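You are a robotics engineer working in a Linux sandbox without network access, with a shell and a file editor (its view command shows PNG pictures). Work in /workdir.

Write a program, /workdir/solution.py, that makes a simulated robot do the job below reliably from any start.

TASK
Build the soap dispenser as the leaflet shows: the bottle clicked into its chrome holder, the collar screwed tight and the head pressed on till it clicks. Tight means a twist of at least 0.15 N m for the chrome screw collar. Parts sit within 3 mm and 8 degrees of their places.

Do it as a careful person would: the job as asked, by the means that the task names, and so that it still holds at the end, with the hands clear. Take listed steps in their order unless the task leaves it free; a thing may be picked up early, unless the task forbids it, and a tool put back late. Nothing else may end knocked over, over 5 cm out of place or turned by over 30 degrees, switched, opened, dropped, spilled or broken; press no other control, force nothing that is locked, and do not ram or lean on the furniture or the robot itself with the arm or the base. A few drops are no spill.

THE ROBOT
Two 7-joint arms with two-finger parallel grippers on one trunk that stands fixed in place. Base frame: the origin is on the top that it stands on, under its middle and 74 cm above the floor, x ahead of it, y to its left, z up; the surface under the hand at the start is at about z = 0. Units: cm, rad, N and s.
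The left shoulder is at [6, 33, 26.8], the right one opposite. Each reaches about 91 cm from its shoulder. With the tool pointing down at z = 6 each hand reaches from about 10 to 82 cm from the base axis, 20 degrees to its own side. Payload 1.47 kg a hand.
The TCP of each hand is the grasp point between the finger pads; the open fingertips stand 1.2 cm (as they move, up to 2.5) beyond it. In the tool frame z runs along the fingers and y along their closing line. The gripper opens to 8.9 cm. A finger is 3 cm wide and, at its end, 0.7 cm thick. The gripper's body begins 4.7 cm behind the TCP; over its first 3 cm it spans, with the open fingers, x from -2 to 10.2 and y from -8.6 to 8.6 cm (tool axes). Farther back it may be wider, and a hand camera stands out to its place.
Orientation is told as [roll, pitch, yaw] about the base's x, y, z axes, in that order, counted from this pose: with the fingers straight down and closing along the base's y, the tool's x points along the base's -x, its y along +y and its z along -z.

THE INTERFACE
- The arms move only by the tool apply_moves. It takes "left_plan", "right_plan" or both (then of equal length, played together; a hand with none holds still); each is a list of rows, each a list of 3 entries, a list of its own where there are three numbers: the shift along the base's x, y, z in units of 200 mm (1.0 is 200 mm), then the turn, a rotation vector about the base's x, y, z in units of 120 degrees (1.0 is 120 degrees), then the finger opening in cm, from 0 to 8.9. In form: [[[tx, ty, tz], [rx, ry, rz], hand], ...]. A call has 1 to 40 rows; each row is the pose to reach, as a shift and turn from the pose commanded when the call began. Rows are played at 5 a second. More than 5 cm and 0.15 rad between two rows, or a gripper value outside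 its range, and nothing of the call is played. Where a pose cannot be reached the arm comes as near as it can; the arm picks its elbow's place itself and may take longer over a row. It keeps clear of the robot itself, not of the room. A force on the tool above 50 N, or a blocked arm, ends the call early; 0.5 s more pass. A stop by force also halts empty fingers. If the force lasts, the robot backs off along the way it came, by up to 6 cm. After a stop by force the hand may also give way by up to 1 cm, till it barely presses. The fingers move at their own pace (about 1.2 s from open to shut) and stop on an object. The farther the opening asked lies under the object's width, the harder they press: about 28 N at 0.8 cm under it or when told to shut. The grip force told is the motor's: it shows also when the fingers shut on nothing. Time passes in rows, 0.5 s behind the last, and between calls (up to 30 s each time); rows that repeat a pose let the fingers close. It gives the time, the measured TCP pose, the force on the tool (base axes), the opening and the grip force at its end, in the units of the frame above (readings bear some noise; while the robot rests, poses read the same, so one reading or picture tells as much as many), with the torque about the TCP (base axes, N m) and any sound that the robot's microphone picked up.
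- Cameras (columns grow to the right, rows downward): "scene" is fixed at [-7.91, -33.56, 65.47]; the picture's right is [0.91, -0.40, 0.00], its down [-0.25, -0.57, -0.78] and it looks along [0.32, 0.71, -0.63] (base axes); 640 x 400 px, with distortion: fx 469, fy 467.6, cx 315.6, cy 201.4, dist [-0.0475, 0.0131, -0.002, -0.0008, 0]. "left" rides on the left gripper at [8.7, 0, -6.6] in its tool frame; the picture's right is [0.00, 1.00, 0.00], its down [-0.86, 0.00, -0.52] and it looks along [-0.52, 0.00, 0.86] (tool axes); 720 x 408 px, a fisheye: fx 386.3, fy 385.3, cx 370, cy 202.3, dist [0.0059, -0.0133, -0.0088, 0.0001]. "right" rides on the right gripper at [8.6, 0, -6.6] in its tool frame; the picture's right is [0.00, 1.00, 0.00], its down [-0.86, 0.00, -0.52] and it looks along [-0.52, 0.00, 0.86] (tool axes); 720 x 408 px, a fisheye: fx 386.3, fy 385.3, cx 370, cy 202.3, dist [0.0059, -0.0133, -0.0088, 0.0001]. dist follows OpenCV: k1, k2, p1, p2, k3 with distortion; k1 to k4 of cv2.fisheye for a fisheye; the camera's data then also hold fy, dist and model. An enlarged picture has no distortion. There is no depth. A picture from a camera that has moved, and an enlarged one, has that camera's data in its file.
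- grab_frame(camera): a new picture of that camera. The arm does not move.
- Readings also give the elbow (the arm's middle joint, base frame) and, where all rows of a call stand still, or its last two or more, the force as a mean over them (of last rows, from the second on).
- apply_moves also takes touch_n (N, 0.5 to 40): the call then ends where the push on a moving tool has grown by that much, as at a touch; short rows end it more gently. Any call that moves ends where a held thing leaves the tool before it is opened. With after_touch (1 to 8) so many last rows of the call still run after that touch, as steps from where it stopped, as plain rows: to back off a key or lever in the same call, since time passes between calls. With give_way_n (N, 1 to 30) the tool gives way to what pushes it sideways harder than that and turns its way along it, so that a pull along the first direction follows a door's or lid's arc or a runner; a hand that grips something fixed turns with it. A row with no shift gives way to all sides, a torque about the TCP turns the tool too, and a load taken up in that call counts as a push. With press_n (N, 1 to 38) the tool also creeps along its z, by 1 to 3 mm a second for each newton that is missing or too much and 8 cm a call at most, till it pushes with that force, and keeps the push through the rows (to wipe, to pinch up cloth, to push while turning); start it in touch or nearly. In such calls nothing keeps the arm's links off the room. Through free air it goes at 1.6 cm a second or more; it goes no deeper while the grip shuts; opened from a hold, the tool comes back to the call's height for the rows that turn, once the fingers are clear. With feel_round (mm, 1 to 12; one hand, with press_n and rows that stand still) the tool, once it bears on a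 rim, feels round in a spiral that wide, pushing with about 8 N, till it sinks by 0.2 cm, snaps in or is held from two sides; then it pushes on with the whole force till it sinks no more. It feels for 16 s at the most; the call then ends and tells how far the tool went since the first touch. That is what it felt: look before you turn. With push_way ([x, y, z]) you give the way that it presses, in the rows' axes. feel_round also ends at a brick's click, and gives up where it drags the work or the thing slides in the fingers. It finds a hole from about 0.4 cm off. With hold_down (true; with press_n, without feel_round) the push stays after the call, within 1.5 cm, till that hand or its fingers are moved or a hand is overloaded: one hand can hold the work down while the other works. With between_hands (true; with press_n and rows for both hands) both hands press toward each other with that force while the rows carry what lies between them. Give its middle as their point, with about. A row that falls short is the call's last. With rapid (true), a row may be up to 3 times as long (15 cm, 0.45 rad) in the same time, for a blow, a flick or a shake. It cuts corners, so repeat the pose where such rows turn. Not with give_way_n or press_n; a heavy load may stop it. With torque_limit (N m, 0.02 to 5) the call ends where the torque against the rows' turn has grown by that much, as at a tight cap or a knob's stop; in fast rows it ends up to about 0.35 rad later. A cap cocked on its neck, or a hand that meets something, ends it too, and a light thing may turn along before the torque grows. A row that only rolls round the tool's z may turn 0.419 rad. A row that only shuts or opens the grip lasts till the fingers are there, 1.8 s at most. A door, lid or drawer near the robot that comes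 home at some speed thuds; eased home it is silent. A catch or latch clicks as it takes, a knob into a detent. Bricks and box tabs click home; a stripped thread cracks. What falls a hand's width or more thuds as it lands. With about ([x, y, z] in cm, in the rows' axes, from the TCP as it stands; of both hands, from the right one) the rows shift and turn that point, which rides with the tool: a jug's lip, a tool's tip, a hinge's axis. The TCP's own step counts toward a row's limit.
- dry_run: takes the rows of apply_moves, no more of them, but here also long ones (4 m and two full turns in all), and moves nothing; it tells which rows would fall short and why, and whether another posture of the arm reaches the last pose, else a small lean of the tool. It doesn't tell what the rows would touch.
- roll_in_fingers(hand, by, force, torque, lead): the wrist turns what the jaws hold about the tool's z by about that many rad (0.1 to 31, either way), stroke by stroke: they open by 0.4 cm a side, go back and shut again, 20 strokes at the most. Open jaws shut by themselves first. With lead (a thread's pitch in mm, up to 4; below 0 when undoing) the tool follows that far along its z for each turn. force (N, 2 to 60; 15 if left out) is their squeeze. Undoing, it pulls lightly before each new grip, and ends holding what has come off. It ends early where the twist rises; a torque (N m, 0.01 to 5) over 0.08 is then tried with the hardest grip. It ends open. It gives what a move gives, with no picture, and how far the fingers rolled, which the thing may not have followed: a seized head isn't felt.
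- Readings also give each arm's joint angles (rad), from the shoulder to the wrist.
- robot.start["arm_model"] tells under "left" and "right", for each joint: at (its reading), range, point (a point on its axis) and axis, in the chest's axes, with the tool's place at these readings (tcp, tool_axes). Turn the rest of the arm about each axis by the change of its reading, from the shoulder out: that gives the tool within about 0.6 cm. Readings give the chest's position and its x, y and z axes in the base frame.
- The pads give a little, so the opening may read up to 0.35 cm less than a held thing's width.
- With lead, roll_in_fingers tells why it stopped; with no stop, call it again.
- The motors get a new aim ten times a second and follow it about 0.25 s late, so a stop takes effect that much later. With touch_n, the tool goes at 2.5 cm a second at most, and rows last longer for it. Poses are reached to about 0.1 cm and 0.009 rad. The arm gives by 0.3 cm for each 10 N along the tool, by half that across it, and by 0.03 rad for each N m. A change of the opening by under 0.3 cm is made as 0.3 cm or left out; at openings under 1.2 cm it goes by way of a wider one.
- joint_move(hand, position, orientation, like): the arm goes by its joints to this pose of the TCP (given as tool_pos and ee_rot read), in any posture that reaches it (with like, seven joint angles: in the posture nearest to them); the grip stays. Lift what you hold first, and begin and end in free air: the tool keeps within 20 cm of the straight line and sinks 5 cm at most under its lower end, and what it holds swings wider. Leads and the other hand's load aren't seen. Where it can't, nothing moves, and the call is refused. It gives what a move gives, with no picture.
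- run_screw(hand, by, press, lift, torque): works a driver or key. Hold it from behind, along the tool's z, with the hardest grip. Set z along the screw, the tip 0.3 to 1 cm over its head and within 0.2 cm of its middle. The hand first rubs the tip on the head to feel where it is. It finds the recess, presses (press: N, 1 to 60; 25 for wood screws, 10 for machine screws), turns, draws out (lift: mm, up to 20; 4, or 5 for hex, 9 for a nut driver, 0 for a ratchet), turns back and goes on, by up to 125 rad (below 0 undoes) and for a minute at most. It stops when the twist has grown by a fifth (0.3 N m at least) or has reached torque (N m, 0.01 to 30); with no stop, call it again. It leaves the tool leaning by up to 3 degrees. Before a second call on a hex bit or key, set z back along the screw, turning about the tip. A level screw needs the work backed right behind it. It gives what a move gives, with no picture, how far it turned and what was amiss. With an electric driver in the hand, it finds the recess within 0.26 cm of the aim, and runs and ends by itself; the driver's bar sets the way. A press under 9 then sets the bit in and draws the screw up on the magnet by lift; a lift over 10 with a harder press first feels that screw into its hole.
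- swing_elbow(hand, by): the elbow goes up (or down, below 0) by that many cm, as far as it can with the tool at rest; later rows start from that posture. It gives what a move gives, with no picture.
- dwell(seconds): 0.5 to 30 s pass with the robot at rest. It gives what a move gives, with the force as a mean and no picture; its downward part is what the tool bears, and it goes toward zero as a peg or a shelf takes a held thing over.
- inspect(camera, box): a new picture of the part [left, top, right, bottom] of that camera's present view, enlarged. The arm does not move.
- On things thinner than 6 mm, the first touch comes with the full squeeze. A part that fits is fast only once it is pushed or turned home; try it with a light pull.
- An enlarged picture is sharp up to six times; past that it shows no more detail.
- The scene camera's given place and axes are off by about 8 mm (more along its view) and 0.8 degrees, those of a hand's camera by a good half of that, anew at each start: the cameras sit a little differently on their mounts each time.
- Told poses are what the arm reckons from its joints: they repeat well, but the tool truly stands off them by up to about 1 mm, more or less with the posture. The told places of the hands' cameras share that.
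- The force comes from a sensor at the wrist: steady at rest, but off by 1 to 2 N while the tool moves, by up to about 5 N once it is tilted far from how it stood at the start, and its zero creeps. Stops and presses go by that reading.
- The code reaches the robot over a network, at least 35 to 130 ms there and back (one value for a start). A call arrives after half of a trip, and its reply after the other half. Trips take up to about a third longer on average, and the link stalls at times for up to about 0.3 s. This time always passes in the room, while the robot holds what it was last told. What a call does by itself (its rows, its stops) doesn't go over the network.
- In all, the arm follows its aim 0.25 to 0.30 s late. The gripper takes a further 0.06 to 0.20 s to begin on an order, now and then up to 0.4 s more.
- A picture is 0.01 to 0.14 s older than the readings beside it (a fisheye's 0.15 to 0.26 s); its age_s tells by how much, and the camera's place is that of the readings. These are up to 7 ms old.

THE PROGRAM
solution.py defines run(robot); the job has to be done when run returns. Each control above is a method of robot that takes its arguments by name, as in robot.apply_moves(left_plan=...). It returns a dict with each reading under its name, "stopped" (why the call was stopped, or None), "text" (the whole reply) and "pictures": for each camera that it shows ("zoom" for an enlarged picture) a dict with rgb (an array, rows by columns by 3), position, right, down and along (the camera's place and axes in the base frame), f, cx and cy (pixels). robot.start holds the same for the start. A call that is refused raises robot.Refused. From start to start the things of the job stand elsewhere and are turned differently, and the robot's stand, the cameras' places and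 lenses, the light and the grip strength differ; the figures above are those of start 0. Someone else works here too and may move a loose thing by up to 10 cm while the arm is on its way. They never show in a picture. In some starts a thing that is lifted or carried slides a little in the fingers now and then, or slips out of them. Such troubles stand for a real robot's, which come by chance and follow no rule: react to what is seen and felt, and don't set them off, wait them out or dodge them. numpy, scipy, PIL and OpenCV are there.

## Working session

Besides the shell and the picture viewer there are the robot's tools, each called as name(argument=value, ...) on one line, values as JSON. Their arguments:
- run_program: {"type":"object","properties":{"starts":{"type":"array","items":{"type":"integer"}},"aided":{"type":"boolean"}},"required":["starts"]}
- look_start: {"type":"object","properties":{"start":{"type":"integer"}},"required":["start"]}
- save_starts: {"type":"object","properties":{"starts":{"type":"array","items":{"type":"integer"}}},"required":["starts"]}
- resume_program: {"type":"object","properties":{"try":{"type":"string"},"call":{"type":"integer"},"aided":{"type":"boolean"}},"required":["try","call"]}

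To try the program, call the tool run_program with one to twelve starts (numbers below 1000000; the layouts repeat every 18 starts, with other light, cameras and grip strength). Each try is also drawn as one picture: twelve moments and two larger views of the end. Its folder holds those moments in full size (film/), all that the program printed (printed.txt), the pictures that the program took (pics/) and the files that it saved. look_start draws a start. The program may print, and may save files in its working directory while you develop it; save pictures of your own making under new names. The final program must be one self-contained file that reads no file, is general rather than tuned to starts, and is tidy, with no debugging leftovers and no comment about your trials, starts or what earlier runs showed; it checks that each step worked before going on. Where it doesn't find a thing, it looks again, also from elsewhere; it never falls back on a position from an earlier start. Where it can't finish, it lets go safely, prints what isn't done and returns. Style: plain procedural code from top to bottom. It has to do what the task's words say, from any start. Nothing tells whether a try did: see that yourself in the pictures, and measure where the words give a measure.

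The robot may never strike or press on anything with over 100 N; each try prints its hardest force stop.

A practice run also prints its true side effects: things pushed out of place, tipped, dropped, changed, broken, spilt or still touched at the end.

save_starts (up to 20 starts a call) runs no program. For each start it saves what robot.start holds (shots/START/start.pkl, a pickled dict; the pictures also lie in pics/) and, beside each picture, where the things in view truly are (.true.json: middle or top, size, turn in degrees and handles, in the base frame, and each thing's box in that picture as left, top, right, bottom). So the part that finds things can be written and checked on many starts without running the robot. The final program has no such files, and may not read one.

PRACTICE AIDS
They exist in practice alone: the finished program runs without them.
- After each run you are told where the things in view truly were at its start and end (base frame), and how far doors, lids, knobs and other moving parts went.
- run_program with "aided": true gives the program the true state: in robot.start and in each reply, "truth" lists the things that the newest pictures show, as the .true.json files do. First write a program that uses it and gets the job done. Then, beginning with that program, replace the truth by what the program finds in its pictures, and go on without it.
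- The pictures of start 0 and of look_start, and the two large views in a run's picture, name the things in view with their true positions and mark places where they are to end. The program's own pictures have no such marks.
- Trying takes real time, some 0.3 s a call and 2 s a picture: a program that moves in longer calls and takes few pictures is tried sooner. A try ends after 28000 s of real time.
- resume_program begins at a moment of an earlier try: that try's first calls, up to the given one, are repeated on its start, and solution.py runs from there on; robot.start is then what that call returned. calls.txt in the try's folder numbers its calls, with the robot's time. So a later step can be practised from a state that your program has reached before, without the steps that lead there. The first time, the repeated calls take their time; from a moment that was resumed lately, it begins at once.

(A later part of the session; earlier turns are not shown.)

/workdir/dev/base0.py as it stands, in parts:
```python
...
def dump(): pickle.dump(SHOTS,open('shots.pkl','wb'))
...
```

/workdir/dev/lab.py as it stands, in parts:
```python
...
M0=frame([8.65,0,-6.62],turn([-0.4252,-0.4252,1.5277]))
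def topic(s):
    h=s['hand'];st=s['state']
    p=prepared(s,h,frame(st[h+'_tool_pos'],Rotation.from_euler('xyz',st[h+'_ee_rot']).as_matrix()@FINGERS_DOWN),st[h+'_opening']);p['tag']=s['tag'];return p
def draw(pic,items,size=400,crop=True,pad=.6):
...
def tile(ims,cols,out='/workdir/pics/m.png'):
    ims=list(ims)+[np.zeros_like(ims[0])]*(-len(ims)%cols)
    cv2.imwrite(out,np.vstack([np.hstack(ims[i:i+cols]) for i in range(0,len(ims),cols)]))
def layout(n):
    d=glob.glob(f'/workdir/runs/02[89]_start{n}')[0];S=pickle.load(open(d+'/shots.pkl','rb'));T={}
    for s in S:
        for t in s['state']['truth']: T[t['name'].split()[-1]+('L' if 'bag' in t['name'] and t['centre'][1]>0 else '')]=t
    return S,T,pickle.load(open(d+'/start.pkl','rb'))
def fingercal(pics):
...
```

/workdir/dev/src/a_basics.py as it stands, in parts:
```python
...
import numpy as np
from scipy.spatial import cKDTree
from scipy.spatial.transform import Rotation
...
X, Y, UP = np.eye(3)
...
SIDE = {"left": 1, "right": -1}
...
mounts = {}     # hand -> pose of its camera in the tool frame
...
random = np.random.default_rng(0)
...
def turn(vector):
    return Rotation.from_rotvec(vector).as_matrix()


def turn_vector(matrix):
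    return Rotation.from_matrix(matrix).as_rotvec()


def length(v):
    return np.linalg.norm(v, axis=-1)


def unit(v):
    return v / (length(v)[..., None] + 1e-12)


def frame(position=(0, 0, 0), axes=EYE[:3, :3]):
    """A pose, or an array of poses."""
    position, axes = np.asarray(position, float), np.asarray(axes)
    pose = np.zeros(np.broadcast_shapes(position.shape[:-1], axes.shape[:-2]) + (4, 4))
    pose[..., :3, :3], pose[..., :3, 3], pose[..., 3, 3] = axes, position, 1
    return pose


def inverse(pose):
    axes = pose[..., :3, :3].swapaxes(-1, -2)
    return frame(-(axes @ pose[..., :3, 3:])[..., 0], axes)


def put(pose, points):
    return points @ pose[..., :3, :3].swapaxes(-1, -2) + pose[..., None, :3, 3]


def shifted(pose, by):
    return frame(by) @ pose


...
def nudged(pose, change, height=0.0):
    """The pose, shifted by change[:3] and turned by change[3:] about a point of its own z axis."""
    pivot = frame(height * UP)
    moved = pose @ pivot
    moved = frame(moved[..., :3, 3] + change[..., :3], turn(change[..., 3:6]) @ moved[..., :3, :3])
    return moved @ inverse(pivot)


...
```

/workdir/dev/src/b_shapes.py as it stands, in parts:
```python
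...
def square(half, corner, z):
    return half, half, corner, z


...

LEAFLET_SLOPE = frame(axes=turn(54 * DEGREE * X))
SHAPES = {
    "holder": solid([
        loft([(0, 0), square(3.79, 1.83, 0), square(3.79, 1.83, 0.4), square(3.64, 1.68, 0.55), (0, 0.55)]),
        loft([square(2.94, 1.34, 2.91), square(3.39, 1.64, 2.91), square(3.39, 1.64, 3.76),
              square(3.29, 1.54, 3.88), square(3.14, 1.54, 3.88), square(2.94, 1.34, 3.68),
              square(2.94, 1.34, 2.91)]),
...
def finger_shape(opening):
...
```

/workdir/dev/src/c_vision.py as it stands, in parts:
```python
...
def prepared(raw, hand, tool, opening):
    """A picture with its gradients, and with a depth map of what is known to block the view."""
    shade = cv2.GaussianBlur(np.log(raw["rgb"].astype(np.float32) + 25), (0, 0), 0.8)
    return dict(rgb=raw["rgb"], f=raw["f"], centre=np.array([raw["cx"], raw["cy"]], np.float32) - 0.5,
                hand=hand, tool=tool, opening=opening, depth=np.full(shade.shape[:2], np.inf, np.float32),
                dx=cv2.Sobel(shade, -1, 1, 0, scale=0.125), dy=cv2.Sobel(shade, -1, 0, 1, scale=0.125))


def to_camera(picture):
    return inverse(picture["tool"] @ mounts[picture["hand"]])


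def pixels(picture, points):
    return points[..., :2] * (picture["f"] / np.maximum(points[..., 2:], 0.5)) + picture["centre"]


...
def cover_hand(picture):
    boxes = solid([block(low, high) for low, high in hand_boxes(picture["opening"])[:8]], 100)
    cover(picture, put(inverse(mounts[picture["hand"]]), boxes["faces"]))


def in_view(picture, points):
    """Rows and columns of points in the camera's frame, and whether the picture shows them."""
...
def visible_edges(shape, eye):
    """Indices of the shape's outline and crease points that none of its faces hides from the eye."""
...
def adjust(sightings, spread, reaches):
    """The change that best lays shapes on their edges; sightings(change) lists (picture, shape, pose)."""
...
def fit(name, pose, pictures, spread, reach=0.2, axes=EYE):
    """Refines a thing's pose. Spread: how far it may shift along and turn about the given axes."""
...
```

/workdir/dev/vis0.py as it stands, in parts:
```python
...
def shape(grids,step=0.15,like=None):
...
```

```bash
cd /workdir; cat dev/src/c_vision.py dev/lab.py; cat dev/kin0.py dev/base0.py
```

```text
# ---------------------------------------------------------------- edges in pictures

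def prepared(raw, hand, tool, opening):
    """A picture with its gradients, and with a depth map of what is known to block the view."""
    shade = cv2.GaussianBlur(np.log(raw["rgb"].astype(np.float32) + 25), (0, 0), 0.8)
    return dict(rgb=raw["rgb"], f=raw["f"], centre=np.array([raw["cx"], raw["cy"]], np.float32) - 0.5,
                hand=hand, tool=tool, opening=opening, depth=np.full(shade.shape[:2], np.inf, np.float32),
                dx=cv2.Sobel(shade, -1, 1, 0, scale=0.125), dy=cv2.Sobel(shade, -1, 0, 1, scale=0.125))


def to_camera(picture):
    return inverse(picture["tool"] @ mounts[picture["hand"]])


def pixels(picture, points):
    return points[..., :2] * (picture["f"] / np.maximum(points[..., 2:], 0.5)) + picture["centre"]


def cover(picture, faces):
    """Enters faces, given in the camera's frame, into the picture's depth map."""
    faces = faces[faces[..., 2].min(1) > 0.5]
    for face in faces[np.argsort(-faces[..., 2].max(1))]:
        cv2.fillConvexPoly(picture["depth"], np.int32(pixels(picture, face).round()), float(face[:, 2].max()))


def cover_hand(picture):
    boxes = solid([block(low, high) for low, high in hand_boxes(picture["opening"])[:8]], 100)
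    cover(picture, put(inverse(mounts[picture["hand"]]), boxes["faces"]))


def in_view(picture, points):
    """Rows and columns of points in the camera's frame, and whether the picture shows them."""
    rows, columns = picture["depth"].shape
    spot = (pixels(picture, points) + 0.5).astype(np.int32)
    row, column = spot[..., 1].clip(2, rows - 3), spot[..., 0].clip(2, columns - 3)
    shown = (row == spot[..., 1]) & (column == spot[..., 0]) & (points[..., 2] > 1)
    return row, column, shown & (points[..., 2] < picture["depth"][row, column])


def visible_edges(shape, eye):
    """Indices of the shape's outline and crease points that none of its faces hides from the eye."""
    rays = shape["points"] - eye
    one, other = (rays * shape["one"]).sum(1) < 0, (rays * shape["other"]).sum(1) < 0
    index = np.nonzero((one != other) | (shape["sharp"] & one))[0]
    offset = ((shape["faces"][:, 0] - eye) * shape["normals"]).sum(1)
    facing = offset < 0
    corners, rays = shape["faces"][facing] - eye, np.float32(rays[index])
    hidden = rays @ np.float32(shape["normals"][facing].T) < np.float32(offset[facing] - 0.01)
    for k in range(4):
        hidden &= rays @ np.float32(np.cross(corners[:, k - 1], corners[:, k]).T) <= 0
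    return index[~hidden.any(1)]


def edge_offsets(picture, shape, pose, reach):
    """Seeks the picture's edges beside those of a shape, whose pose is in the camera's frame.

    Gives the shape's points, their normals in the picture, and each edge's offset and weight.
    Normals and offsets are scaled so that the reach counts as one.
    """
    index = visible_edges(shape, inverse(pose)[:3, 3])
    index = index[in_view(picture, put(pose, shape["points"][index]))[2]]
    if len(index) < 8:
        return np.zeros((0, 3)), np.zeros((0, 2)), np.zeros(0), np.zeros(0)
    points = put(pose, shape["points"][index])
    spot = pixels(picture, points)
    along = unit(pixels(picture, points + 0.01 * shape["tangents"][index] @ pose[:3, :3].T) - spot)
    normal = np.c_[-along[:, 1], along[:, 0]]
    reach = max(2.0, reach * picture["f"] / points[:, 2].mean())
    steps = np.arange(-int(reach) - 1, int(reach) + 2)
    lines = np.float32(spot[:, None] + steps[:, None] * normal[:, None])
    dx, dy = (cv2.remap(picture[key], lines, None, cv2.INTER_LINEAR) for key in ("dx", "dy"))
    nx, ny = normal.T[..., None, None]
    across, askew = length(dx * nx + dy * ny), length(dy * nx - dx * ny)[:, 1:-1]
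    before, here, after = across[:, :-2], across[:, 1:-1], across[:, 2:]
    weight = ((here >= before) & (here > after) & (here > 2 * askew)) * here ** 2 / (here ** 2 + 0.012 ** 2)
    best = np.arange(len(index)), (weight * here ** 0.3 * np.exp(-1.5 * (steps[1:-1] / reach) ** 2)).argmax(1)
    between = 0.5 * (before - after)[best] / ((before - 2 * here + after)[best] - 1e-9)
    return points, normal / reach, (steps[best[1] + 1] + between.clip(-0.5, 0.5)) / reach, weight[best]


def adjust(sightings, spread, reaches):
    """The change that best lays shapes on their edges; sightings(change) lists (picture, shape, pose)."""
    change, prior = np.zeros(len(spread)), 1 / (np.square(spread) + 1e-12)
    for reach in reaches:
        normal_matrix, pull = np.diag(prior), -prior * change
        varied = [sightings(change + 1e-4 * step) for step in np.eye(len(change))]
        for k, (picture, shape, pose) in enumerate(sightings(change)):
            points, normal, offset, weight = edge_offsets(picture, shape, pose, reach)
            moved = put(np.array([other[k][2] for other in varied]) @ inverse(pose), points)
            slope = ((pixels(picture, moved) - pixels(picture, points)) * normal).sum(2) / 1e-4
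            weight = weight / (1 + (offset / 0.4) ** 2)
            normal_matrix += slope * weight @ slope.T
            pull += slope @ (weight * offset)
        change = change + np.linalg.solve(normal_matrix, pull)
    return change


def agreement(name, pose, pictures):
    """The share of the thing's edges that the pictures show just where they belong."""
    found = []
    for picture in pictures:
        offset, weight = edge_offsets(picture, SHAPES[name], to_camera(picture) @ pose, 0.06)[2:]
        found.extend(weight * (abs(offset) < 0.55))
    return sum(found) / max(len(found), 20)


def fit(name, pose, pictures, spread, reach=0.2, axes=EYE):
    """Refines a thing's pose. Spread: how far it may shift along and turn about the given axes."""
    shape, local = SHAPES[name], inverse(axes) @ pose
    cameras = [to_camera(picture) @ axes for picture in pictures]

    def sightings(change):
        moved = nudged(local, change, shape["height"] / 2)
        return [(picture, shape, camera @ moved) for picture, camera in zip(pictures, cameras)]

    return axes @ nudged(local, adjust(sightings, spread, np.geomspace(reach, 0.04, 8)), shape["height"] / 2)


import glob,pickle,time,sys,os,json
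for f in sorted(glob.glob('/workdir/dev/src/*.py')): exec(compile(open(f).read(),f,'exec'))
np.set_printoptions(precision=3,suppress=True,linewidth=200)
M0=frame([8.65,0,-6.62],turn([-0.4252,-0.4252,1.5277]))
def topic(s):
    h=s['hand'];st=s['state']
    p=prepared(s,h,frame(st[h+'_tool_pos'],Rotation.from_euler('xyz',st[h+'_ee_rot']).as_matrix()@FINGERS_DOWN),st[h+'_opening']);p['tag']=s['tag'];return p
def draw(pic,items,size=400,crop=True,pad=.6):
    U=[]
    for shape,T in items:
        P=edge_offsets(pic,shape,to_camera(pic)@T,.1)[0];U.append(pixels(pic,P))
    uv=np.vstack(U)
    c,r=((uv.max(0)+uv.min(0))/2,(uv.max(0)-uv.min(0)).max()*pad) if crop and len(uv) else (np.array([360,360]),360)
    k=size/2/r
    im=cv2.warpAffine(pic['rgb'][:,:,::-1],np.array([[k,0,size/2-k*c[0]],[0,k,size/2-k*c[1]]]),(size,size),flags=cv2.INTER_CUBIC)
    for p in (uv-c)*k+size/2: cv2.circle(im,tuple(np.round(p*16).astype(int)),8,(0,0,255),-1,cv2.LINE_AA,4)
    return im
def tile(ims,cols,out='/workdir/pics/m.png'):
    ims=list(ims)+[np.zeros_like(ims[0])]*(-len(ims)%cols)
    cv2.imwrite(out,np.vstack([np.hstack(ims[i:i+cols]) for i in range(0,len(ims),cols)]))
def layout(n):
    d=glob.glob(f'/workdir/runs/02[89]_start{n}')[0];S=pickle.load(open(d+'/shots.pkl','rb'));T={}
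    for s in S:
        for t in s['state']['truth']: T[t['name'].split()[-1]+('L' if 'bag' in t['name'] and t['centre'][1]>0 else '')]=t
    return S,T,pickle.load(open(d+'/start.pkl','rb'))
def fingercal(pics):
    h=pics[0]['hand'];sh=[finger_shape(p['opening']) for p in pics]
    f=lambda x:[(p,s,inverse(nudged(M0,x))) for p,s in zip(pics,sh)]
    x=adjust(f,[.5]*3+[.01]*3,[1.2,1.2,.9,.9,.6,.6,.4,.4,.3,.2,.2,.1,.1,.05,.05,.03,.03]);mounts[h]=nudged(M0,x)
    q=[]
    for p,s,T in f(x):
        o,w=edge_offsets(p,s,T,.06)[2:];q.append(np.mean(w*(abs(o)<.55)))
    return x,np.array(q)
def chain(h,Q):
    m=S['arm_model'][h];A=np.array(m['axis']);A/=np.linalg.norm(A,axis=1)[:,None];P=np.array(m['point'])+[0,0,26.8]
    n=len(Q);R=np.tile(np.eye(3),(n,1,1));t=np.zeros((n,3));ax=[];pt=[]
    for j in range(7):
        ax.append(R@A[j]);pt.append(R@P[j]+t)
        R=R@Rot.from_rotvec(np.outer(Q[:,j]-m['at'][j],A[j])).as_matrix();t=pt[-1]-R@P[j]
    return R@(np.array(m['tcp'])+[0,0,26.8])+t,R@np.array(m['tool_axes']).T,np.stack(pt,1),np.stack(ax,1)
def ik(h,p,R,Q,it=60):
    lo,hi=np.array(S['arm_model'][h]['range']).T;Q=Q.copy()
    for i in range(it):
        t,M,pt,ax=chain(h,Q)
        e=np.c_[(p-t)/25,Rot.from_matrix(R@M.transpose(0,2,1)).as_rotvec()]
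        J=np.concatenate([np.cross(ax,t[:,None]-pt)/25,ax],2)
        d=(J@np.linalg.solve(J.transpose(0,2,1)@J+0.003*np.eye(6),e[...,None]))[...,0]
        Q=np.clip(Q+d/np.maximum(1,abs(d).max(1)/0.5)[:,None],lo+.05,hi-.05)
    return Q,np.linalg.norm(e,axis=1)
def solve(h,p,R,n=40):
    rng=np.random.default_rng(0);s=1 if h=='right' else -1
    Q=np.tile([s*np.arctan2(p[1]+33*s,p[0]-6),0,0,1.5,0,1.3,0],(n,1))+rng.normal(size=(n,7))*[.4,.3,.4,.3,.6,.3,2]
    Q,e=ik(h,p,R,Q);Q=Q[e<1e-3]
    if not len(Q): return None
    return Q[np.argmin(Q[:,2]**2+.3*Q[:,4]**2+.1*Q[:,6]**2)]
def go(h,p,R,tag=None):
    q=solve(h,np.array(p,float),R)
    return jmove(h,p,R,tag=tag,like=[float(v) for v in q])
def dry(h,p,R):
    p0,R0=pose(h)
    r=S['robot'].dry_run(**{h+'_plan':[[((p-p0)/20).tolist(),(Rot.from_matrix(R@R0.T).as_rotvec()/np.radians(120)).tolist(),GRIP[h]]]})
    return r['text']
import numpy as np, pickle, cv2, time
from scipy.spatial.transform import Rotation as Rot
DOWN=np.diag([-1.0,1.0,-1.0])
S={}
def rot(v): return Rot.from_rotvec(v).as_matrix()
def rz(a): return rot([0,0,a])
def keep(r):
    S.update({k:v for k,v in r.items() if k!='pictures'}); return r
def pose(h):
    return np.array(S[h+'_tool_pos'],float), Rot.from_euler('xyz',S[h+'_ee_rot']).as_matrix()@DOWN
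def rpy(R): return Rot.from_matrix(R@DOWN).as_euler('xyz').tolist()
GRIP={'left':8.9,'right':8.9}
def extra(r):
    return {k:v for k,v in r.items() if k not in('text','truth','pictures','chest position','chest axes') and not k.startswith(('left_','right_')) and v is not None}
def show(h,tag,r):
    print(tag,S[h+'_tool_pos'],S[h+'_ee_rot'],'F',S[h+'_force'],'M',S[h+'_moment'],'o',S[h+'_opening'],S[h+'_gripper_force'],extra(r))
def move(h,p=None,R=None,grip=None,step=3.0,turn=0.12,hold=0,tag=None,**kw):
    p0,R0=pose(h)
    p=p0 if p is None else np.array(p,float); R=R0 if R is None else R
    if grip is not None: GRIP[h]=grip
    d=p-p0; w=Rot.from_matrix(R@R0.T).as_rotvec()
    n=int(min(40-hold,max(1,np.ceil(np.linalg.norm(d)/step),np.ceil(np.linalg.norm(w)/turn))))
    rows=[[(d*min(1,(i+1)/n)/20).tolist(),(w*min(1,(i+1)/n)/np.radians(120)).tolist(),GRIP[h]] for i in range(n+hold)]
    r=keep(S['robot'].apply_moves(**{h+'_plan':rows},**kw))
    if tag: show(h,tag,r)
    return r
def shift(h,d,**kw): return move(h,pose(h)[0]+np.array(d),**kw)
def jmove(h,p,R,tag=None,**kw):
    r=keep(S['robot'].joint_move(hand=h,position=list(map(float,p)),orientation=rpy(R),**kw))
    if tag: show(h,tag,r)
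    return r
def project(pic,P):
    P=np.atleast_2d(P)-pic['position']
    x,y,z=P@pic['right'],P@pic['down'],P@pic['along']
    if pic.get('model')=='fisheye':
        r=np.hypot(x,y)+1e-9; t=np.arctan2(r,z); k=pic['dist']
        s=t*(1+k[0]*t**2+k[1]*t**4+k[2]*t**6+k[3]*t**8)/r
        return np.c_[pic['f']*x*s+pic['cx'],pic['fy']*y*s+pic['cy']]
    return np.c_[pic['f']*x/z+pic['cx'],pic.get('fy',pic['f'])*y/z+pic['cy']]
MOUNT={}
SHOTS=[]
def begin(robot):
    S['robot']=robot; keep(robot.start)
    for h in GRIP:
        MOUNT[h]=(np.array([8.65,0,-6.62]),rot([-0.4252,-0.4252,1.5277]))
def camnow(h):
    c=dict(f=386.3,fy=385.3,cx=370,cy=202.3,dist=[0.0059,-0.0133,-0.0088,0.0001],model='fisheye',rgb=np.zeros((408,720)))
    if h=='scene': return c
    p,R=pose(h); A=R@MOUNT[h][1]
    c.update(position=p+R@MOUNT[h][0],right=A[:,0],down=A[:,1],along=A[:,2]); return c
def store(h,r,key,tag,**kw):
    keep(r); pic=dict(r['pictures'][key]); rec={k:v for k,v in pic.items()}
    rec.update(hand=h,tag=tag,state={k:v for k,v in S.items() if k not in('robot','text')},**kw)
    SHOTS.append(rec); return pic
def grab(h,tag=''): return store(h,S['robot'].grab_frame(camera=h),h,tag)
def zoom(h,P,half,tag='',aspect=1.0):
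    c=camnow(h); u,v=project(c,np.array(P,float))[0]; s=c['f']*half/np.linalg.norm(np.array(P)-c['position'])
    H,W=c['rgb'].shape[:2]
    box=[int(max(0,u-s*aspect)),int(max(0,v-s)),int(min(W,u+s*aspect)),int(min(H,v+s))]
    return store(h,S['robot'].inspect(camera=h,box=box),'zoom',tag,box=box)
def dump(): pickle.dump(SHOTS,open('shots.pkl','wb'))
def true(name):
    for t in S['truth']:
        if name in t['name']: return t
def viewpose(h,P,dist,yaw,lean):
    """camera looks at P from dist; lean is the angle of the view from the vertical"""
    A=rz(yaw)@rot([0,-lean,0])@np.array([[0,1,0],[1,0,0],[0,0,-1.0]]).T
    R=A@MOUNT[h][1].T
    return np.array(P)-dist*A[:,2]-R@MOUNT[h][0],R
def extra(r):
    return {k:v for k,v in r.items() if k not in('text','truth','pictures','chest position','chest axes') and not k.startswith(('left_','right_')) and 'joints allow' not in k and not k.startswith('stopped in') and v is not None}
def tipz(o): return np.interp(o,[0,1.5,3.5,6,8.9],[2.48,2.53,2.47,2.1,1.27])
def tilted(az,t):
    "camera toward -az; t>0: fingers point toward az"
    return rz(az)@rot([0,-t,0])@DOWN
def settle(h,p,R=None):
    for i in range(5):
        if np.linalg.norm((pose(h)[0]-p)[:2])<0.04: break
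        shift(h,(np.array(p)-pose(h)[0])*0.7)
UP=np.array([0,0,1.0])
def tell(n):
    t=true(n); print('   TRUE',n,t and (t['centre'],t['yaw'],t['tilt'],t['foot_top_z']))
H=np.array([30.0,-19.0,0])
def watch(z=12,half=7,tag=''): zoom('left',H+UP*z,half,tag)
def show(h,tag,r):
    e=extra(r)
    if 'stopped' in e: e['stopped']=e['stopped'].replace("the force on the tool changed by as much as was asked; the commanded pose now lies on the row's line, as far along as the tool got","TOUCH")
    print(tag,S[h+'_tool_pos'],'F',S[h+'_force'],'M',S[h+'_moment'],'o',S[h+'_opening'],S[h+'_gripper_force'],e)
```

```bash
cd /workdir; cat solution.py | tail -50; cat > /tmp/v.py <<'E'
exec(open('/workdir/dev/lab.py').read())
n=int(sys.argv[1])
S,T,st=layout(n)
for k,t in T.items(): print(k,{a:b for a,b in t.items() if a in('centre','yaw','tilt','size','foot_top_z')})
print([ (s['hand'],s['tag'],s['f']) for s in S])
tile([cv2.resize(s['rgb'][:,:,::-1],(600,600),interpolation=cv2.INTER_AREA) for s in S if s['tag']=='survey'],3)
E
python /tmp/v.py 16
```

```text
    for i in range(it):
        t,M,pt,ax=chain(h,Q)
        e=np.c_[(p-t)/25,Rot.from_matrix(R@M.transpose(0,2,1)).as_rotvec()]
        J=np.concatenate([np.cross(ax,t[:,None]-pt)/25,ax],2)
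        d=(J@np.linalg.solve(J.transpose(0,2,1)@J+0.003*np.eye(6),e[...,None]))[...,0]
        Q=np.clip(Q+d/np.maximum(1,abs(d).max(1)/0.5)[:,None],lo+.05,hi-.05)
    return Q,np.linalg.norm(e,axis=1)
def solve(h,p,R,n=40):
    rng=np.random.default_rng(0);s=1 if h=='right' else -1
    Q=np.tile([s*np.arctan2(p[1]+33*s,p[0]-6),0,0,1.5,0,1.3,0],(n,1))+rng.normal(size=(n,7))*[.4,.3,.4,.3,.6,.3,2]
    Q,e=ik(h,p,R,Q);Q=Q[e<1e-3]
    if not len(Q): return None
    return Q[np.argmin(Q[:,2]**2+.3*Q[:,4]**2+.1*Q[:,6]**2)]
def go(h,p,R,tag=None):
    q=solve(h,np.array(p,float),R)
    return jmove(h,p,R,tag=tag,like=[float(v) for v in q])
def dry(h,p,R):
    p0,R0=pose(h)
    r=S['robot'].dry_run(**{h+'_plan':[[((p-p0)/20).tolist(),(Rot.from_matrix(R@R0.T).as_rotvec()/np.radians(120)).tolist(),GRIP[h]]]})
    return r['text']
def run(robot):
    begin(robot)
    def shot(h,box,tag): store(h,robot.inspect(camera=h,box=box),'zoom',tag,box=box)
    side={'left':1,'right':-1}
    def park(h): go(h,[26,45*side[h],45],tilted(np.pi+0.55*side[h],0))
    todo=['left','right','left']
    done=set()
    for h in todo:
        if h in done: continue
        try: park(h); done.add(h)
        except robot.Refused as e: print('park',h,e)
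    for h in side:
        s=side[h]
        for k,(x,y) in enumerate(((27,46),(33,26),(27,7))):
            best=[]
            for yaw in (90,180,270,0):
                p,R=viewpose(h,[x,y*s,0],52,np.radians(yaw),0.0)
                if abs((p-25*R[:,2])[1])>50: continue
                q=solve(h,p,R,12)
                if q is not None: best.append((q[2]**2+.3*q[4]**2+.1*q[6]**2+q[1]**2*.3,yaw,p,R))
            for c,yaw,p,R in sorted(best,key=lambda b:b[0]):
                try: go(h,p,R); break
                except robot.Refused as e: print(h,k,yaw,e)
            shot(h,[166,0,574,408],'survey')
            if k!=1: shot(h,[0,0,720,408],'wide')
        for o in (4.5,1.8):
            move(h,grip=o); shot(h,[250,168,490,408],'fingers')
        move(h,grip=8.9); park(h)
    pickle.dump(robot.start,open('start.pkl','wb'))
    dump()
seal {'centre': [29.7, 0.9, 0.5], 'size': [3.8, 3.8, 0.9], 'yaw': 93.0, 'tilt': 0, 'foot_top_z': [0.0, 0.9]}
chamber {'centre': [22.3, 11.0, 1.0], 'size': [3.4, 3.2, 11.0], 'yaw': -61.0, 'tilt': 83, 'foot_top_z': [-1.3, 3.2]}
ball {'centre': [17.4, -4.9, 2.5], 'size': [1.1, 1.1, 1.1], 'yaw': -111.0, 'tilt': 0, 'foot_top_z': [1.9, 3.0]}
spring {'centre': [35.9, -28.9, 1.3], 'size': [1.6, 1.6, 2.6], 'yaw': 95.0, 'tilt': 0, 'foot_top_z': [0.0, 2.6]}
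piston {'centre': [20.7, -9.2, 4.2], 'size': [1.6, 1.6, 6.8], 'yaw': -111.0, 'tilt': 0, 'foot_top_z': [0.8, 7.6]}
bottle {'centre': [17.6, 13.6, 2.9], 'size': [5.8, 5.8, 11.4], 'yaw': 113.0, 'tilt': 90, 'foot_top_z': [0.0, 5.8]}
collar {'centre': [28.7, 31.0, 1.7], 'size': [4.6, 4.6, 3.4], 'yaw': -38.0, 'tilt': 0, 'foot_top_z': [0.0, 3.4]}
head {'centre': [30.1, 10.2, 1.4], 'size': [3.1, 6.5, 2.8], 'yaw': 170.0, 'tilt': 0, 'foot_top_z': [0.0, 2.8]}
bag {'centre': [43.4, -46.8, 6.3], 'size': [23.2, 9.8, 12.6], 'yaw': 6.0, 'tilt': 0, 'foot_top_z': [0.0, 12.6]}
bagL {'centre': [43.5, 59.1, 6.3], 'size': [23.2, 9.8, 12.6], 'yaw': -6.0, 'tilt': 0, 'foot_top_z': [0.0, 12.6]}
board {'centre': [17.2, -12.3, 4.4], 'size': [19.0, 9.0, 8.8], 'yaw': -111.0, 'tilt': 0, 'foot_top_z': [0.0, 8.8]}
[('left', 'survey', 546.1), ('left', 'wide', 167.9), ('left', 'survey', 546.1), ('left', 'survey', 546.1), ('left', 'wide', 167.9), ('left', 'fingers', 1007.2), ('left', 'fingers', 1007.2), ('right', 'survey', 546.1), ('right', 'wide', 167.9), ('right', 'survey', 546.1), ('right', 'survey', 546.1), ('right', 'wide', 167.9), ('right', 'fingers', 1007.2), ('right', 'fingers', 1007.2)]
```

View /workdir/pics/m.png

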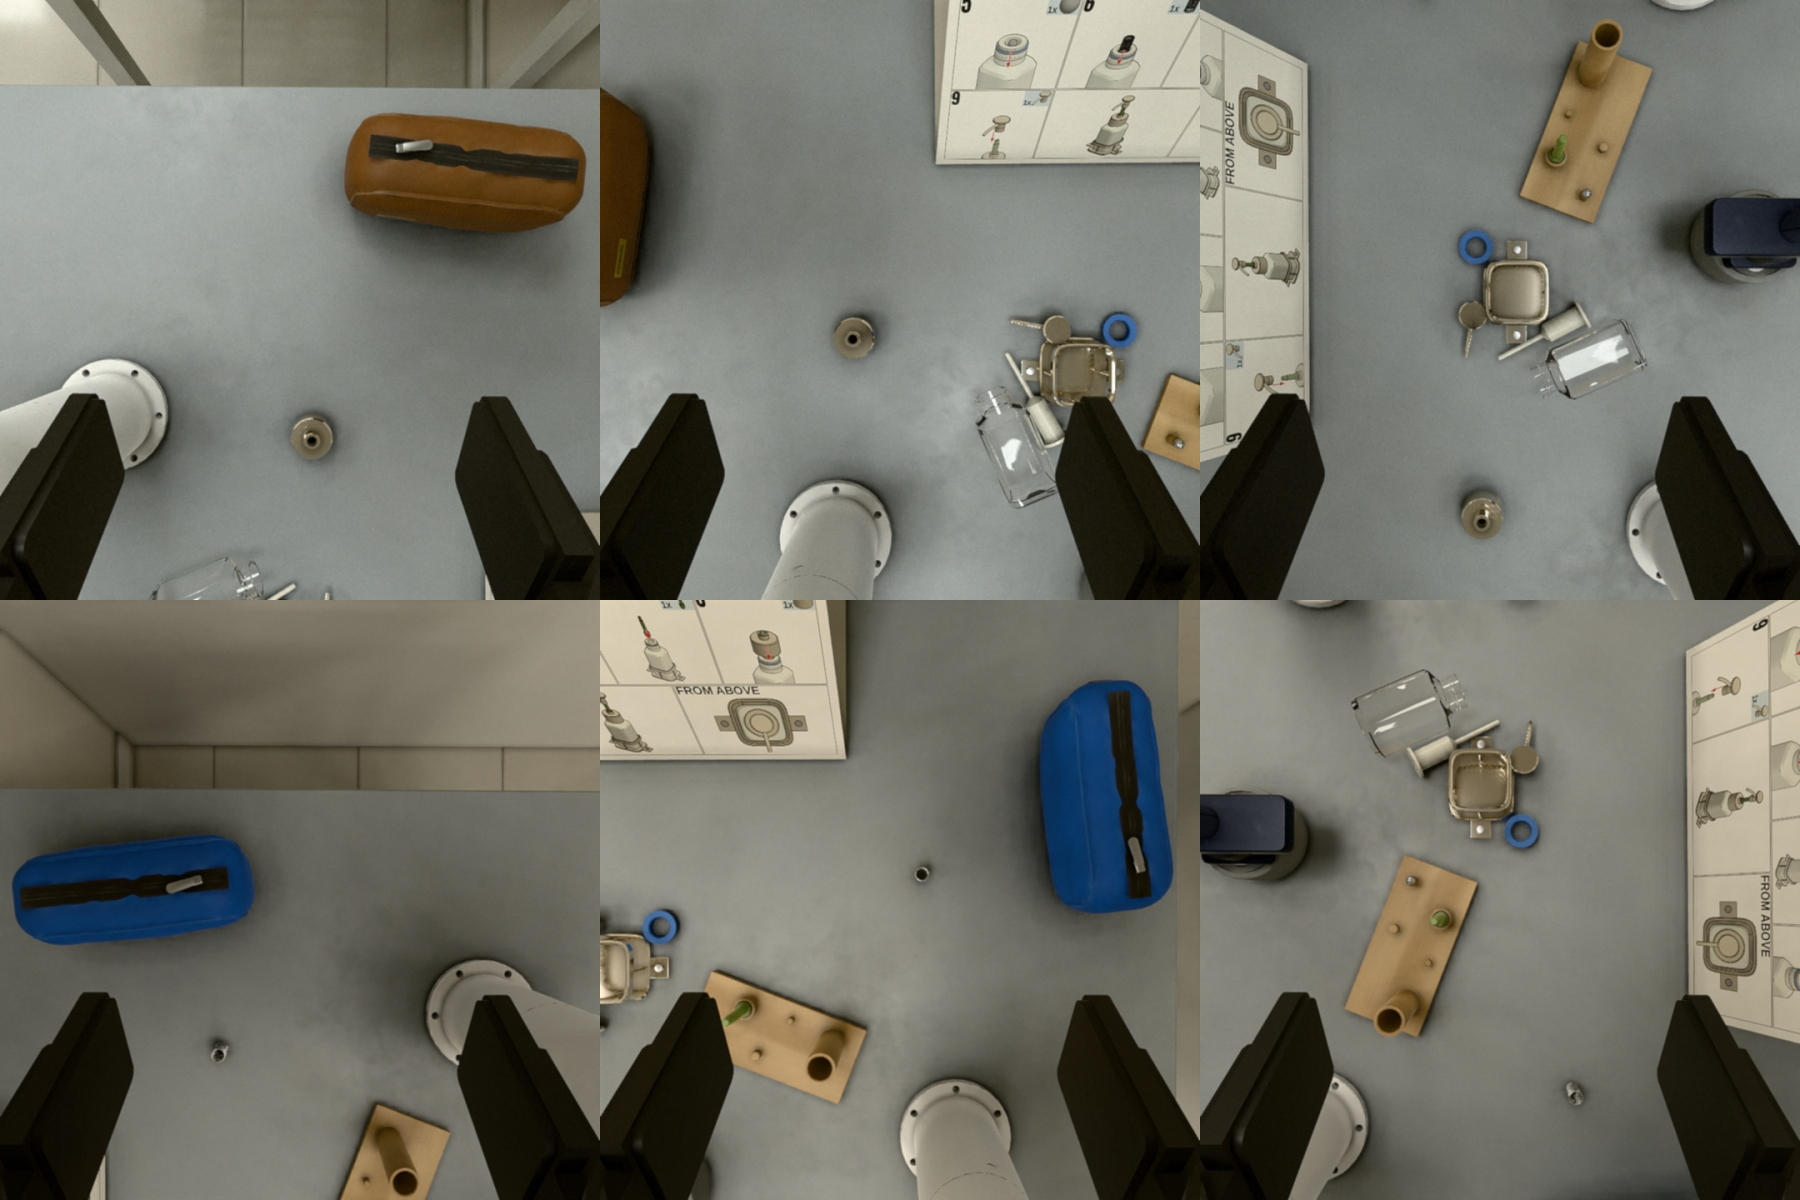

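View /workdir/start0/pics/000_scene.png

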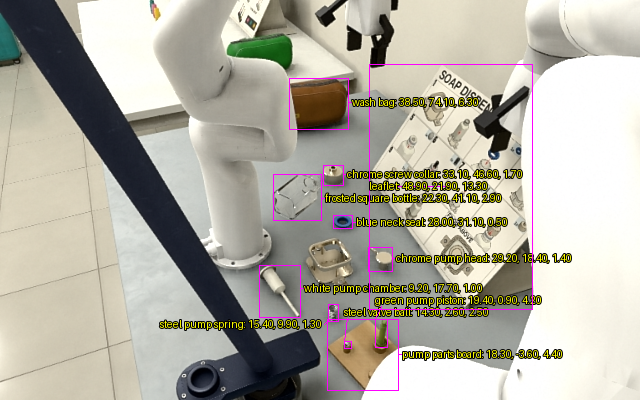

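```bash
cd /workdir; cat > /tmp/v.py <<'E'
exec(open('/workdir/dev/lab.py').read())
S,T,st=layout(3)
ims=[]
for h in SIDE:
    P=[topic(s) for s in S if s['hand']==h]
    pics=[P[0]]+P[-2:]
    print(fingercal(pics))
    for p in pics: ims.append(draw(p,[(finger_shape(p['opening']),p['tool'])],500,crop=False))
tile(ims,3)
E
python /tmp/v.py
```

```text
(array([-0.023, -0.285,  0.097, -0.003,  0.012,  0.001]), array([0.697, 0.897, 0.908]))
(array([-0.401, -0.031, -0.165,  0.001,  0.001,  0.001]), array([0.399, 0.545, 0.619]))
```

View /workdir/pics/m.png

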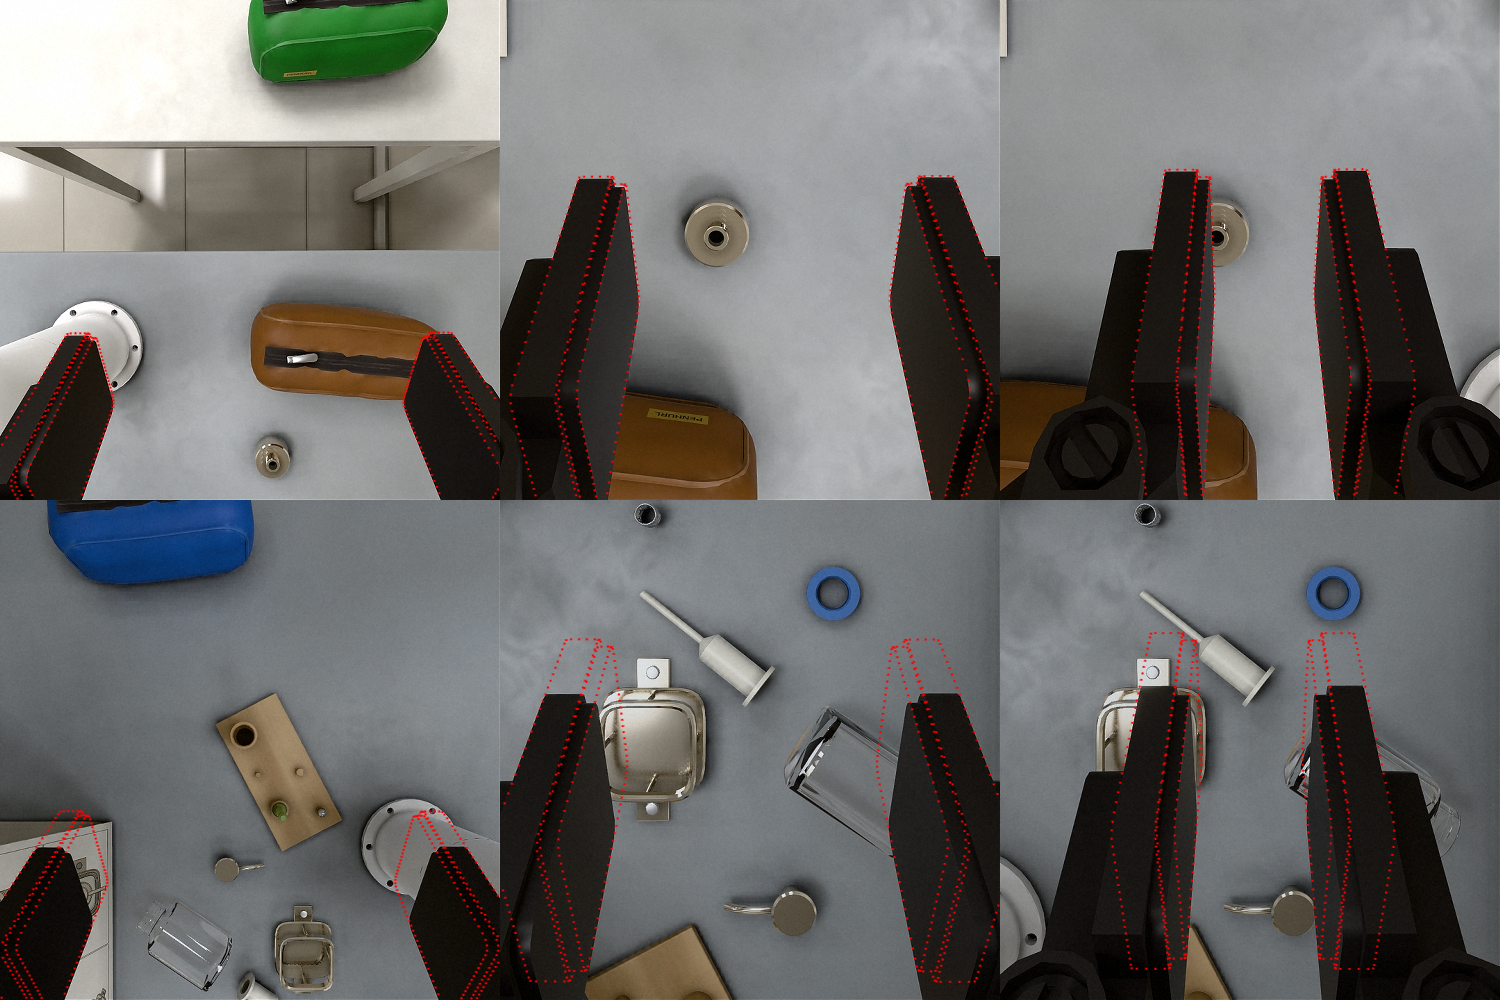

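```bash
cd /workdir; python - <<'E'
s=open('dev/src/c_vision.py').read()
old=s[s.index('def prepared'):s.index('def to_camera')]
new='''def prepared(raw, hand, tool, opening):
    """A picture with its gradients, the nearest edge to each pixel and a map of what blocks the view."""
    shade = cv2.GaussianBlur(np.log(raw["rgb"].astype(np.float32) + 25), (0, 0), 0.8)
    dx, dy = cv2.Sobel(shade, -1, 1, 0, scale=0.125), cv2.Sobel(shade, -1, 0, 1, scale=0.125)
    grain = max(0.003, float(np.median(np.hypot(dx, dy).max(2))))
    edges = cv2.Canny(np.int16(30 * dx / grain), np.int16(30 * dy / grain), 80, 150, L2gradient=True)
    gap, nearest = distance_transform_edt(edges == 0, return_indices=True)
    slant = np.angle(np.square(dx + 1j * dy).sum(2))[tuple(nearest)]
    return dict(rgb=raw["rgb"], f=raw["f"], centre=np.array([raw["cx"], raw["cy"]], np.float32) - 0.5,
                hand=hand, tool=tool, opening=opening, dx=dx, dy=dy, gap=np.float32(gap), slant=slant,
                depth=np.full(gap.shape, np.inf, np.float32))


'''
s=s.replace(old,new)
s=s.rstrip()+'''


def sketches(shape, eyes):
    """For each eye, the indices of 96 of the shape's edge points that are visible from about there."""
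    rays = eyes - shape["height"] / 2 * UP
    keys = np.c_[3 * unit(rays), np.log(length(rays))].round() @ [1, 8, 64, 512]
    keys, first, which = np.unique(keys, return_index=True, return_inverse=True)
    for key, eye in zip(keys, eyes[first]):
        if key not in shape["sketches"]:
            shape["sketches"][key] = np.resize(random.permutation(visible_edges(shape, eye)), 96)
    return np.array([shape["sketches"][key] for key in keys])[which]


def matches(picture, shape, poses, slack):
    """For poses in the camera's frame: the share of the shape that lies along edges, and the share in view."""
    found, shown = np.zeros((2, len(poses)))
    middle = put(poses, shape["height"] / 2 * UP[None])[:, 0]
    framed = np.nonzero((abs(pixels(picture, middle) / picture["centre"] - 1).max(1) < 1.5) & (middle[:, 2] > 1))[0]
    for start in range(0, len(framed), 2000):
        some = framed[start:start + 2000]
        pose = np.float32(poses[some])
        index = sketches(shape, inverse(pose)[:, :3, 3])
        points = put(pose, np.float32(shape["points"])[index])
        along = np.float32(shape["tangents"])[index] @ pose[:, :3, :3].swapaxes(1, 2)
        along = along * points[..., 2:] - points * along[..., 2:]
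        row, column, seen = in_view(picture, points)
        reach = np.maximum(np.float32(slack * picture["f"]) / points[..., 2], 1.5)
        alike = -np.cos(2 * np.arctan2(along[..., 1], along[..., 0]) - picture["slant"][row, column])
        found[some] = (seen * alike * np.exp(-np.square(picture["gap"][row, column] / reach))).mean(1)
        shown[some] = seen.mean(1)
    return found, shown


def likeness(name, poses, pictures, slack):
    """How well the pictures show the thing at each pose, from 0 to about 1."""
    found, shown = np.sum([matches(p, SHAPES[name], to_camera(p) @ poses, slack) for p in pictures], 0)
    return found / (shown + 0.25)


def climb(rate, pose, spread, slack, height=0.0):
    """Tries poses round the best one so far, ever nearer and with ever less slack."""
    for scale in np.geomspace(1, 0.15, 6):
        changes = random.normal(size=(120, 6)) * spread * scale
        changes[0] = 0
        tries = nudged(pose, changes, height)
        pose = tries[rate(tries, slack * scale).argmax()]
    return pose


def fit_mount(hand, pictures):
    """Finds how the camera sits on its hand from pictures of the fingers; tells how well they fit."""
    shapes = [finger_shape(picture["opening"]) for picture in pictures]

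    def rate(tries, slack):
        return np.mean([matches(p, shape, inverse(tries), slack)[0] for p, shape in zip(pictures, shapes)], 0)

    def sightings(change):
        return [(p, shape, inverse(nudged(rough, change))) for p, shape in zip(pictures, shapes)]

    tries = shifted(CAMERA_MOUNT, random.normal(size=(4000, 3)) * 0.55)
    tries = tries[np.argsort(-rate(tries, 0.2))[:5]]
    tries = np.array([climb(rate, one, [0.15] * 3 + [0] * 3, 0.2) for one in tries])
    rough = tries[rate(tries, 0.05).argmax()]
    mounts[hand] = nudged(rough, adjust(sightings, [0.5] * 3 + [0.02] * 3, np.geomspace(0.12, 0.02, 10)))
    return rate(mounts[hand][None], 0.03)[0]


'''
open('dev/src/c_vision.py','w').write(s)
s=open('dev/src/a_basics.py').read()
s=s.replace('from scipy.spatial import cKDTree','from scipy.ndimage import distance_transform_edt\nfrom scipy.spatial import cKDTree')
open('dev/src/a_basics.py','w').write(s)
s=open('dev/src/b_shapes.py').read()
s=s.replace('LEAFLET_SLOPE = ','CAMERA_MOUNT = frame([8.65, 0, -6.62], turn([-0.4252, -0.4252, 1.5277]))\nLEAFLET_SLOPE = ',1)
open('dev/src/b_shapes.py','w').write(s)
E
cat > /tmp/v.py <<'E'
exec(open('/workdir/dev/lab.py').read())
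out={}
for n in range(18):
    S,T,st=layout(n)
    for h in SIDE:
        t=time.time()
        P=[topic(s) for s in S if s['hand']==h and s['tag']!='wide']
        t1=time.time()
        q=fit_mount(h,[P[1]]+P[-2:]);m=mounts[h]
        res=[]
        for nm in ('seal','collar'):
            T0=frame([*T[nm]['centre'][:2],0])
            for p in P[:3]:
                cover_hand(p)
                if matches(p,SHAPES[nm],to_camera(p)@T0[None],.2)[1][0]>.95:
                    T1=climb(lambda a,b:likeness(nm,a,[p],b),T0,[.3,.3,0,0,0,0],.5)
                    T1=fit(nm,T1,[p],[1,1,0,0,0,0]);res.append((T1-T0)[:2,3].round(2).tolist())
        print(n,h,round(q,2),(m-M0)[:3,3],turn_vector(m[:3,:3]@M0[:3,:3].T),round(t1-t,1),round(time.time()-t1,1),res)
    out[n]=dict(mounts)
pickle.dump(out,open('/workdir/dev/mounts.pkl','wb'))
E
python /tmp/v.py
```

```text
0 left 0.15 [-1.26  -0.021 -1.862] [ 0.     0.002 -0.002] 0.5 0.3 [[-0.2, 0.7], [-1.96, 0.19], [0.33, -1.78]]
0 right 0.09 [-1.047  0.108 -1.548] [ 0.001 -0.006  0.002] 0.5 0.2 []
1 left 0.15 [ 0.344 -0.193 -0.545] [-0.009  0.005 -0.001] 0.4 0.3 [[-0.06, 0.16], [0.15, 0.03], [-0.1, -0.06], [-0.05, 0.22], [0.19, 0.01], [-0.05, -0.04]]
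1 right 0.1 [-0.47  -0.347  0.71 ] [-0.001  0.015  0.   ] 0.4 0.2 [[0.13, 0.33], [0.14, 0.26]]
2 left 0.1 [ 0.163 -0.524  0.127] [0.004 0.013 0.007] 0.4 0.2 [[0.09, 0.58], [0.6, -0.21], [0.79, -0.06]]
2 right 0.1 [ 0.006 -0.048  0.506] [ 0.003  0.007 -0.   ] 0.4 0.2 [[0.05, 0.15]]
3 left 0.09 [-0.049 -0.289  0.058] [-0.003  0.018  0.001] 0.4 0.2 [[0.02, -0.63], [-0.03, 0.61], [0.5, -0.17], [-0.05, -0.55]]
3 right 0.09 [-1.073 -0.13  -1.615] [-0.001  0.004  0.001] 0.4 0.2 [[-1.71, 0.48], [-1.14, 0.62], [0.22, -1.17]]
4 left 0.07 [-0.132 -1.008  0.012] [0.016 0.008 0.012] 0.4 0.2 [[0.07, -0.25]]
4 right 0.22 [ 0.418 -0.04  -0.781] [-0.014  0.005 -0.012] 0.4 0.3 [[-0.06, -0.36], [0.27, 0.06], [-0.07, 0.35], [-0.05, -0.47], [0.58, -0.08], [-0.02, 0.3]]
5 left 0.13 [ 0.405 -0.156  0.37 ] [-0.001  0.002  0.002] 0.4 0.2 [[0.24, -0.04], [0.1, -0.34], [0.06, 0.32], [0.37, 0.02], [0.19, -0.45]]
5 right 0.15 [ 0.511  0.034 -0.943] [ 0.003  0.005 -0.01 ] 0.4 0.2 [[0.2, 0.15]]
6 left 0.11 [ 0.014 -0.014  0.362] [-0.005  0.011  0.001] 0.4 0.2 [[0.5, -0.08], [-0.12, -0.66], [0.48, -0.07], [-0.1, -0.6]]
6 right 0.09 [-0.023  0.269  0.08 ] [-0.006  0.011  0.009] 0.4 0.2 [[0.53, -0.02], [0.02, 0.46], [0.02, 0.51]]
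7 left 0.14 [-0.029  0.011 -0.327] [0.003 0.007 0.   ] 0.4 0.3 [[-0.33, 0.74], [0.28, -0.03], [-0.06, -0.33], [-0.19, 0.51], [0.29, -0.09], [-0.02, -0.48]]
7 right 0.12 [ 0.203  0.645 -0.501] [-0.005  0.003  0.012] 0.4 0.2 [[0.03, 0.32], [-0.05, 0.3]]
8 left 0.08 [-0.811  0.273 -1.633] [ 0.004 -0.01   0.002] 0.4 0.2 [[0.39, -1.76], [-1.7, 0.91], [-1.41, 0.22]]
8 right 0.09 [-0.447 -0.5    0.79 ] [ 0.003  0.002 -0.006] 0.4 0.1 []
9 left 0.11 [-0.629  0.214 -0.318] [-0.002  0.002  0.008] 0.4 0.2 [[-0.15, -0.06], [0.09, -0.16], [0.02, 0.06]]
9 right 0.11 [ 0.393 -0.283 -0.458] [0.003 0.018 0.006] 0.4 0.2 []
10 left 0.13 [ 0.606 -0.081 -0.293] [ 0.003  0.014 -0.006] 0.4 0.2 [[-0.05, -0.51], [0.66, 0.18], [-0.01, -0.44]]
10 right 0.13 [ 0.509  0.391 -0.462] [-0.007  0.019  0.001] 0.4 0.2 [[0.66, -0.14], [0.1, 0.58], [0.14, 0.66]]
11 left 0.13 [-0.004  0.081 -0.075] [-0.003  0.011  0.001] 0.4 0.2 [[-0.06, -0.58], [0.6, -0.09], [-0.01, -0.6]]
11 right 0.1 [ 0.048  0.781 -0.232] [-0.002  0.008  0.   ] 0.4 0.2 [[0.09, 0.17], [0.19, 0.18]]
12 left 0.08 [-0.282 -0.725  0.16 ] [ 0.007  0.012 -0.01 ] 0.4 0.2 [[0.04, 0.88], [0.74, 0.1], [0.11, -0.55], [0.62, 0.15], [-0.06, -0.73]]
12 right 0.08 [ 0.265  0.023 -0.52 ] [-0.002  0.018 -0.002] 0.4 0.2 [[-0.08, 0.66], [0.02, 0.61]]
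13 left 0.08 [-0.391  0.522  0.477] [ 0.003  0.01  -0.002] 0.4 0.2 [[-0.11, -0.23], [0.1, -0.09], [-0.05, -0.22]]
13 right 0.08 [-0.871  0.089 -1.821] [-0.003 -0.014 -0.002] 0.4 0.2 [[-1.57, -0.06], [0.18, -1.76]]
14 left 0.09 [-0.25   0.143 -0.1  ] [0.002 0.012 0.002] 0.4 0.3 [[0.01, 0.61], [0.43, 0.06], [-0.01, -0.35], [-0.07, 0.34], [0.32, -0.03], [-0.09, -0.58]]
14 right 0.09 [ 0.498  0.225 -0.436] [-0.003  0.018 -0.004] 0.4 0.2 [[0.01, 0.92]]
15 left 0.14 [-0.282 -0.086 -0.361] [-0.002  0.004  0.001] 0.4 0.2 [[0.07, -0.42], [0.2, -0.47]]
15 right 0.12 [ 0.2   -0.136  0.037] [ 0.006  0.011 -0.005] 0.4 0.2 [[0.74, 0.08], [-0.16, 0.81], [0.87, 0.11], [-0.18, 0.78]]
16 left 0.15 [ 0.279  0.272 -0.493] [ 0.005  0.015 -0.003] 0.4 0.2 [[0.13, -0.11], [-0.12, -0.27], [-0.02, 0.25], [0.26, -0.14], [0.01, -0.34]]
16 right 0.14 [ 0.445  0.017 -0.673] [ 0.     0.013 -0.009] 0.4 0.2 [[0.21, 0.04], [-0.04, 0.41]]
17 left 0.16 [ 0.872  0.347 -0.665] [-0.003  0.002  0.003] 0.4 0.3 [[-0.22, 0.56], [0.45, -0.24], [-0.1, -0.3], [-0.01, 0.4], [0.65, -0.09], [0.07, -0.35]]
17 right 0.12 [-0.022 -0.052  0.541] [-0.007  0.011 -0.001] 0.4 0.2 [[0.17, 0.25]]
```

```bash
cd /workdir; cat > /tmp/v.py <<'E'
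exec(open('/workdir/dev/lab.py').read())
S,T,st=layout(3)
h='right'
P=[topic(s) for s in S if s['hand']==h and s['tag']!='wide']
S,T,st=layout(16)
P2=[topic(s) for s in S if s['hand']==h and s['tag']!='wide']
ims=[]
for p in [P[2],P[-2],P2[2]]:
    print(np.median(np.hypot(p['dx'],p['dy']).max(2)))
    im=p['rgb'][:,:,::-1].copy();im[p['gap']==0]=(0,0,255);ims.append(im)
tile(ims,3)
E
python /tmp/v.py
```

```text
0.0078895325
0.00966146
0.0050585754
```

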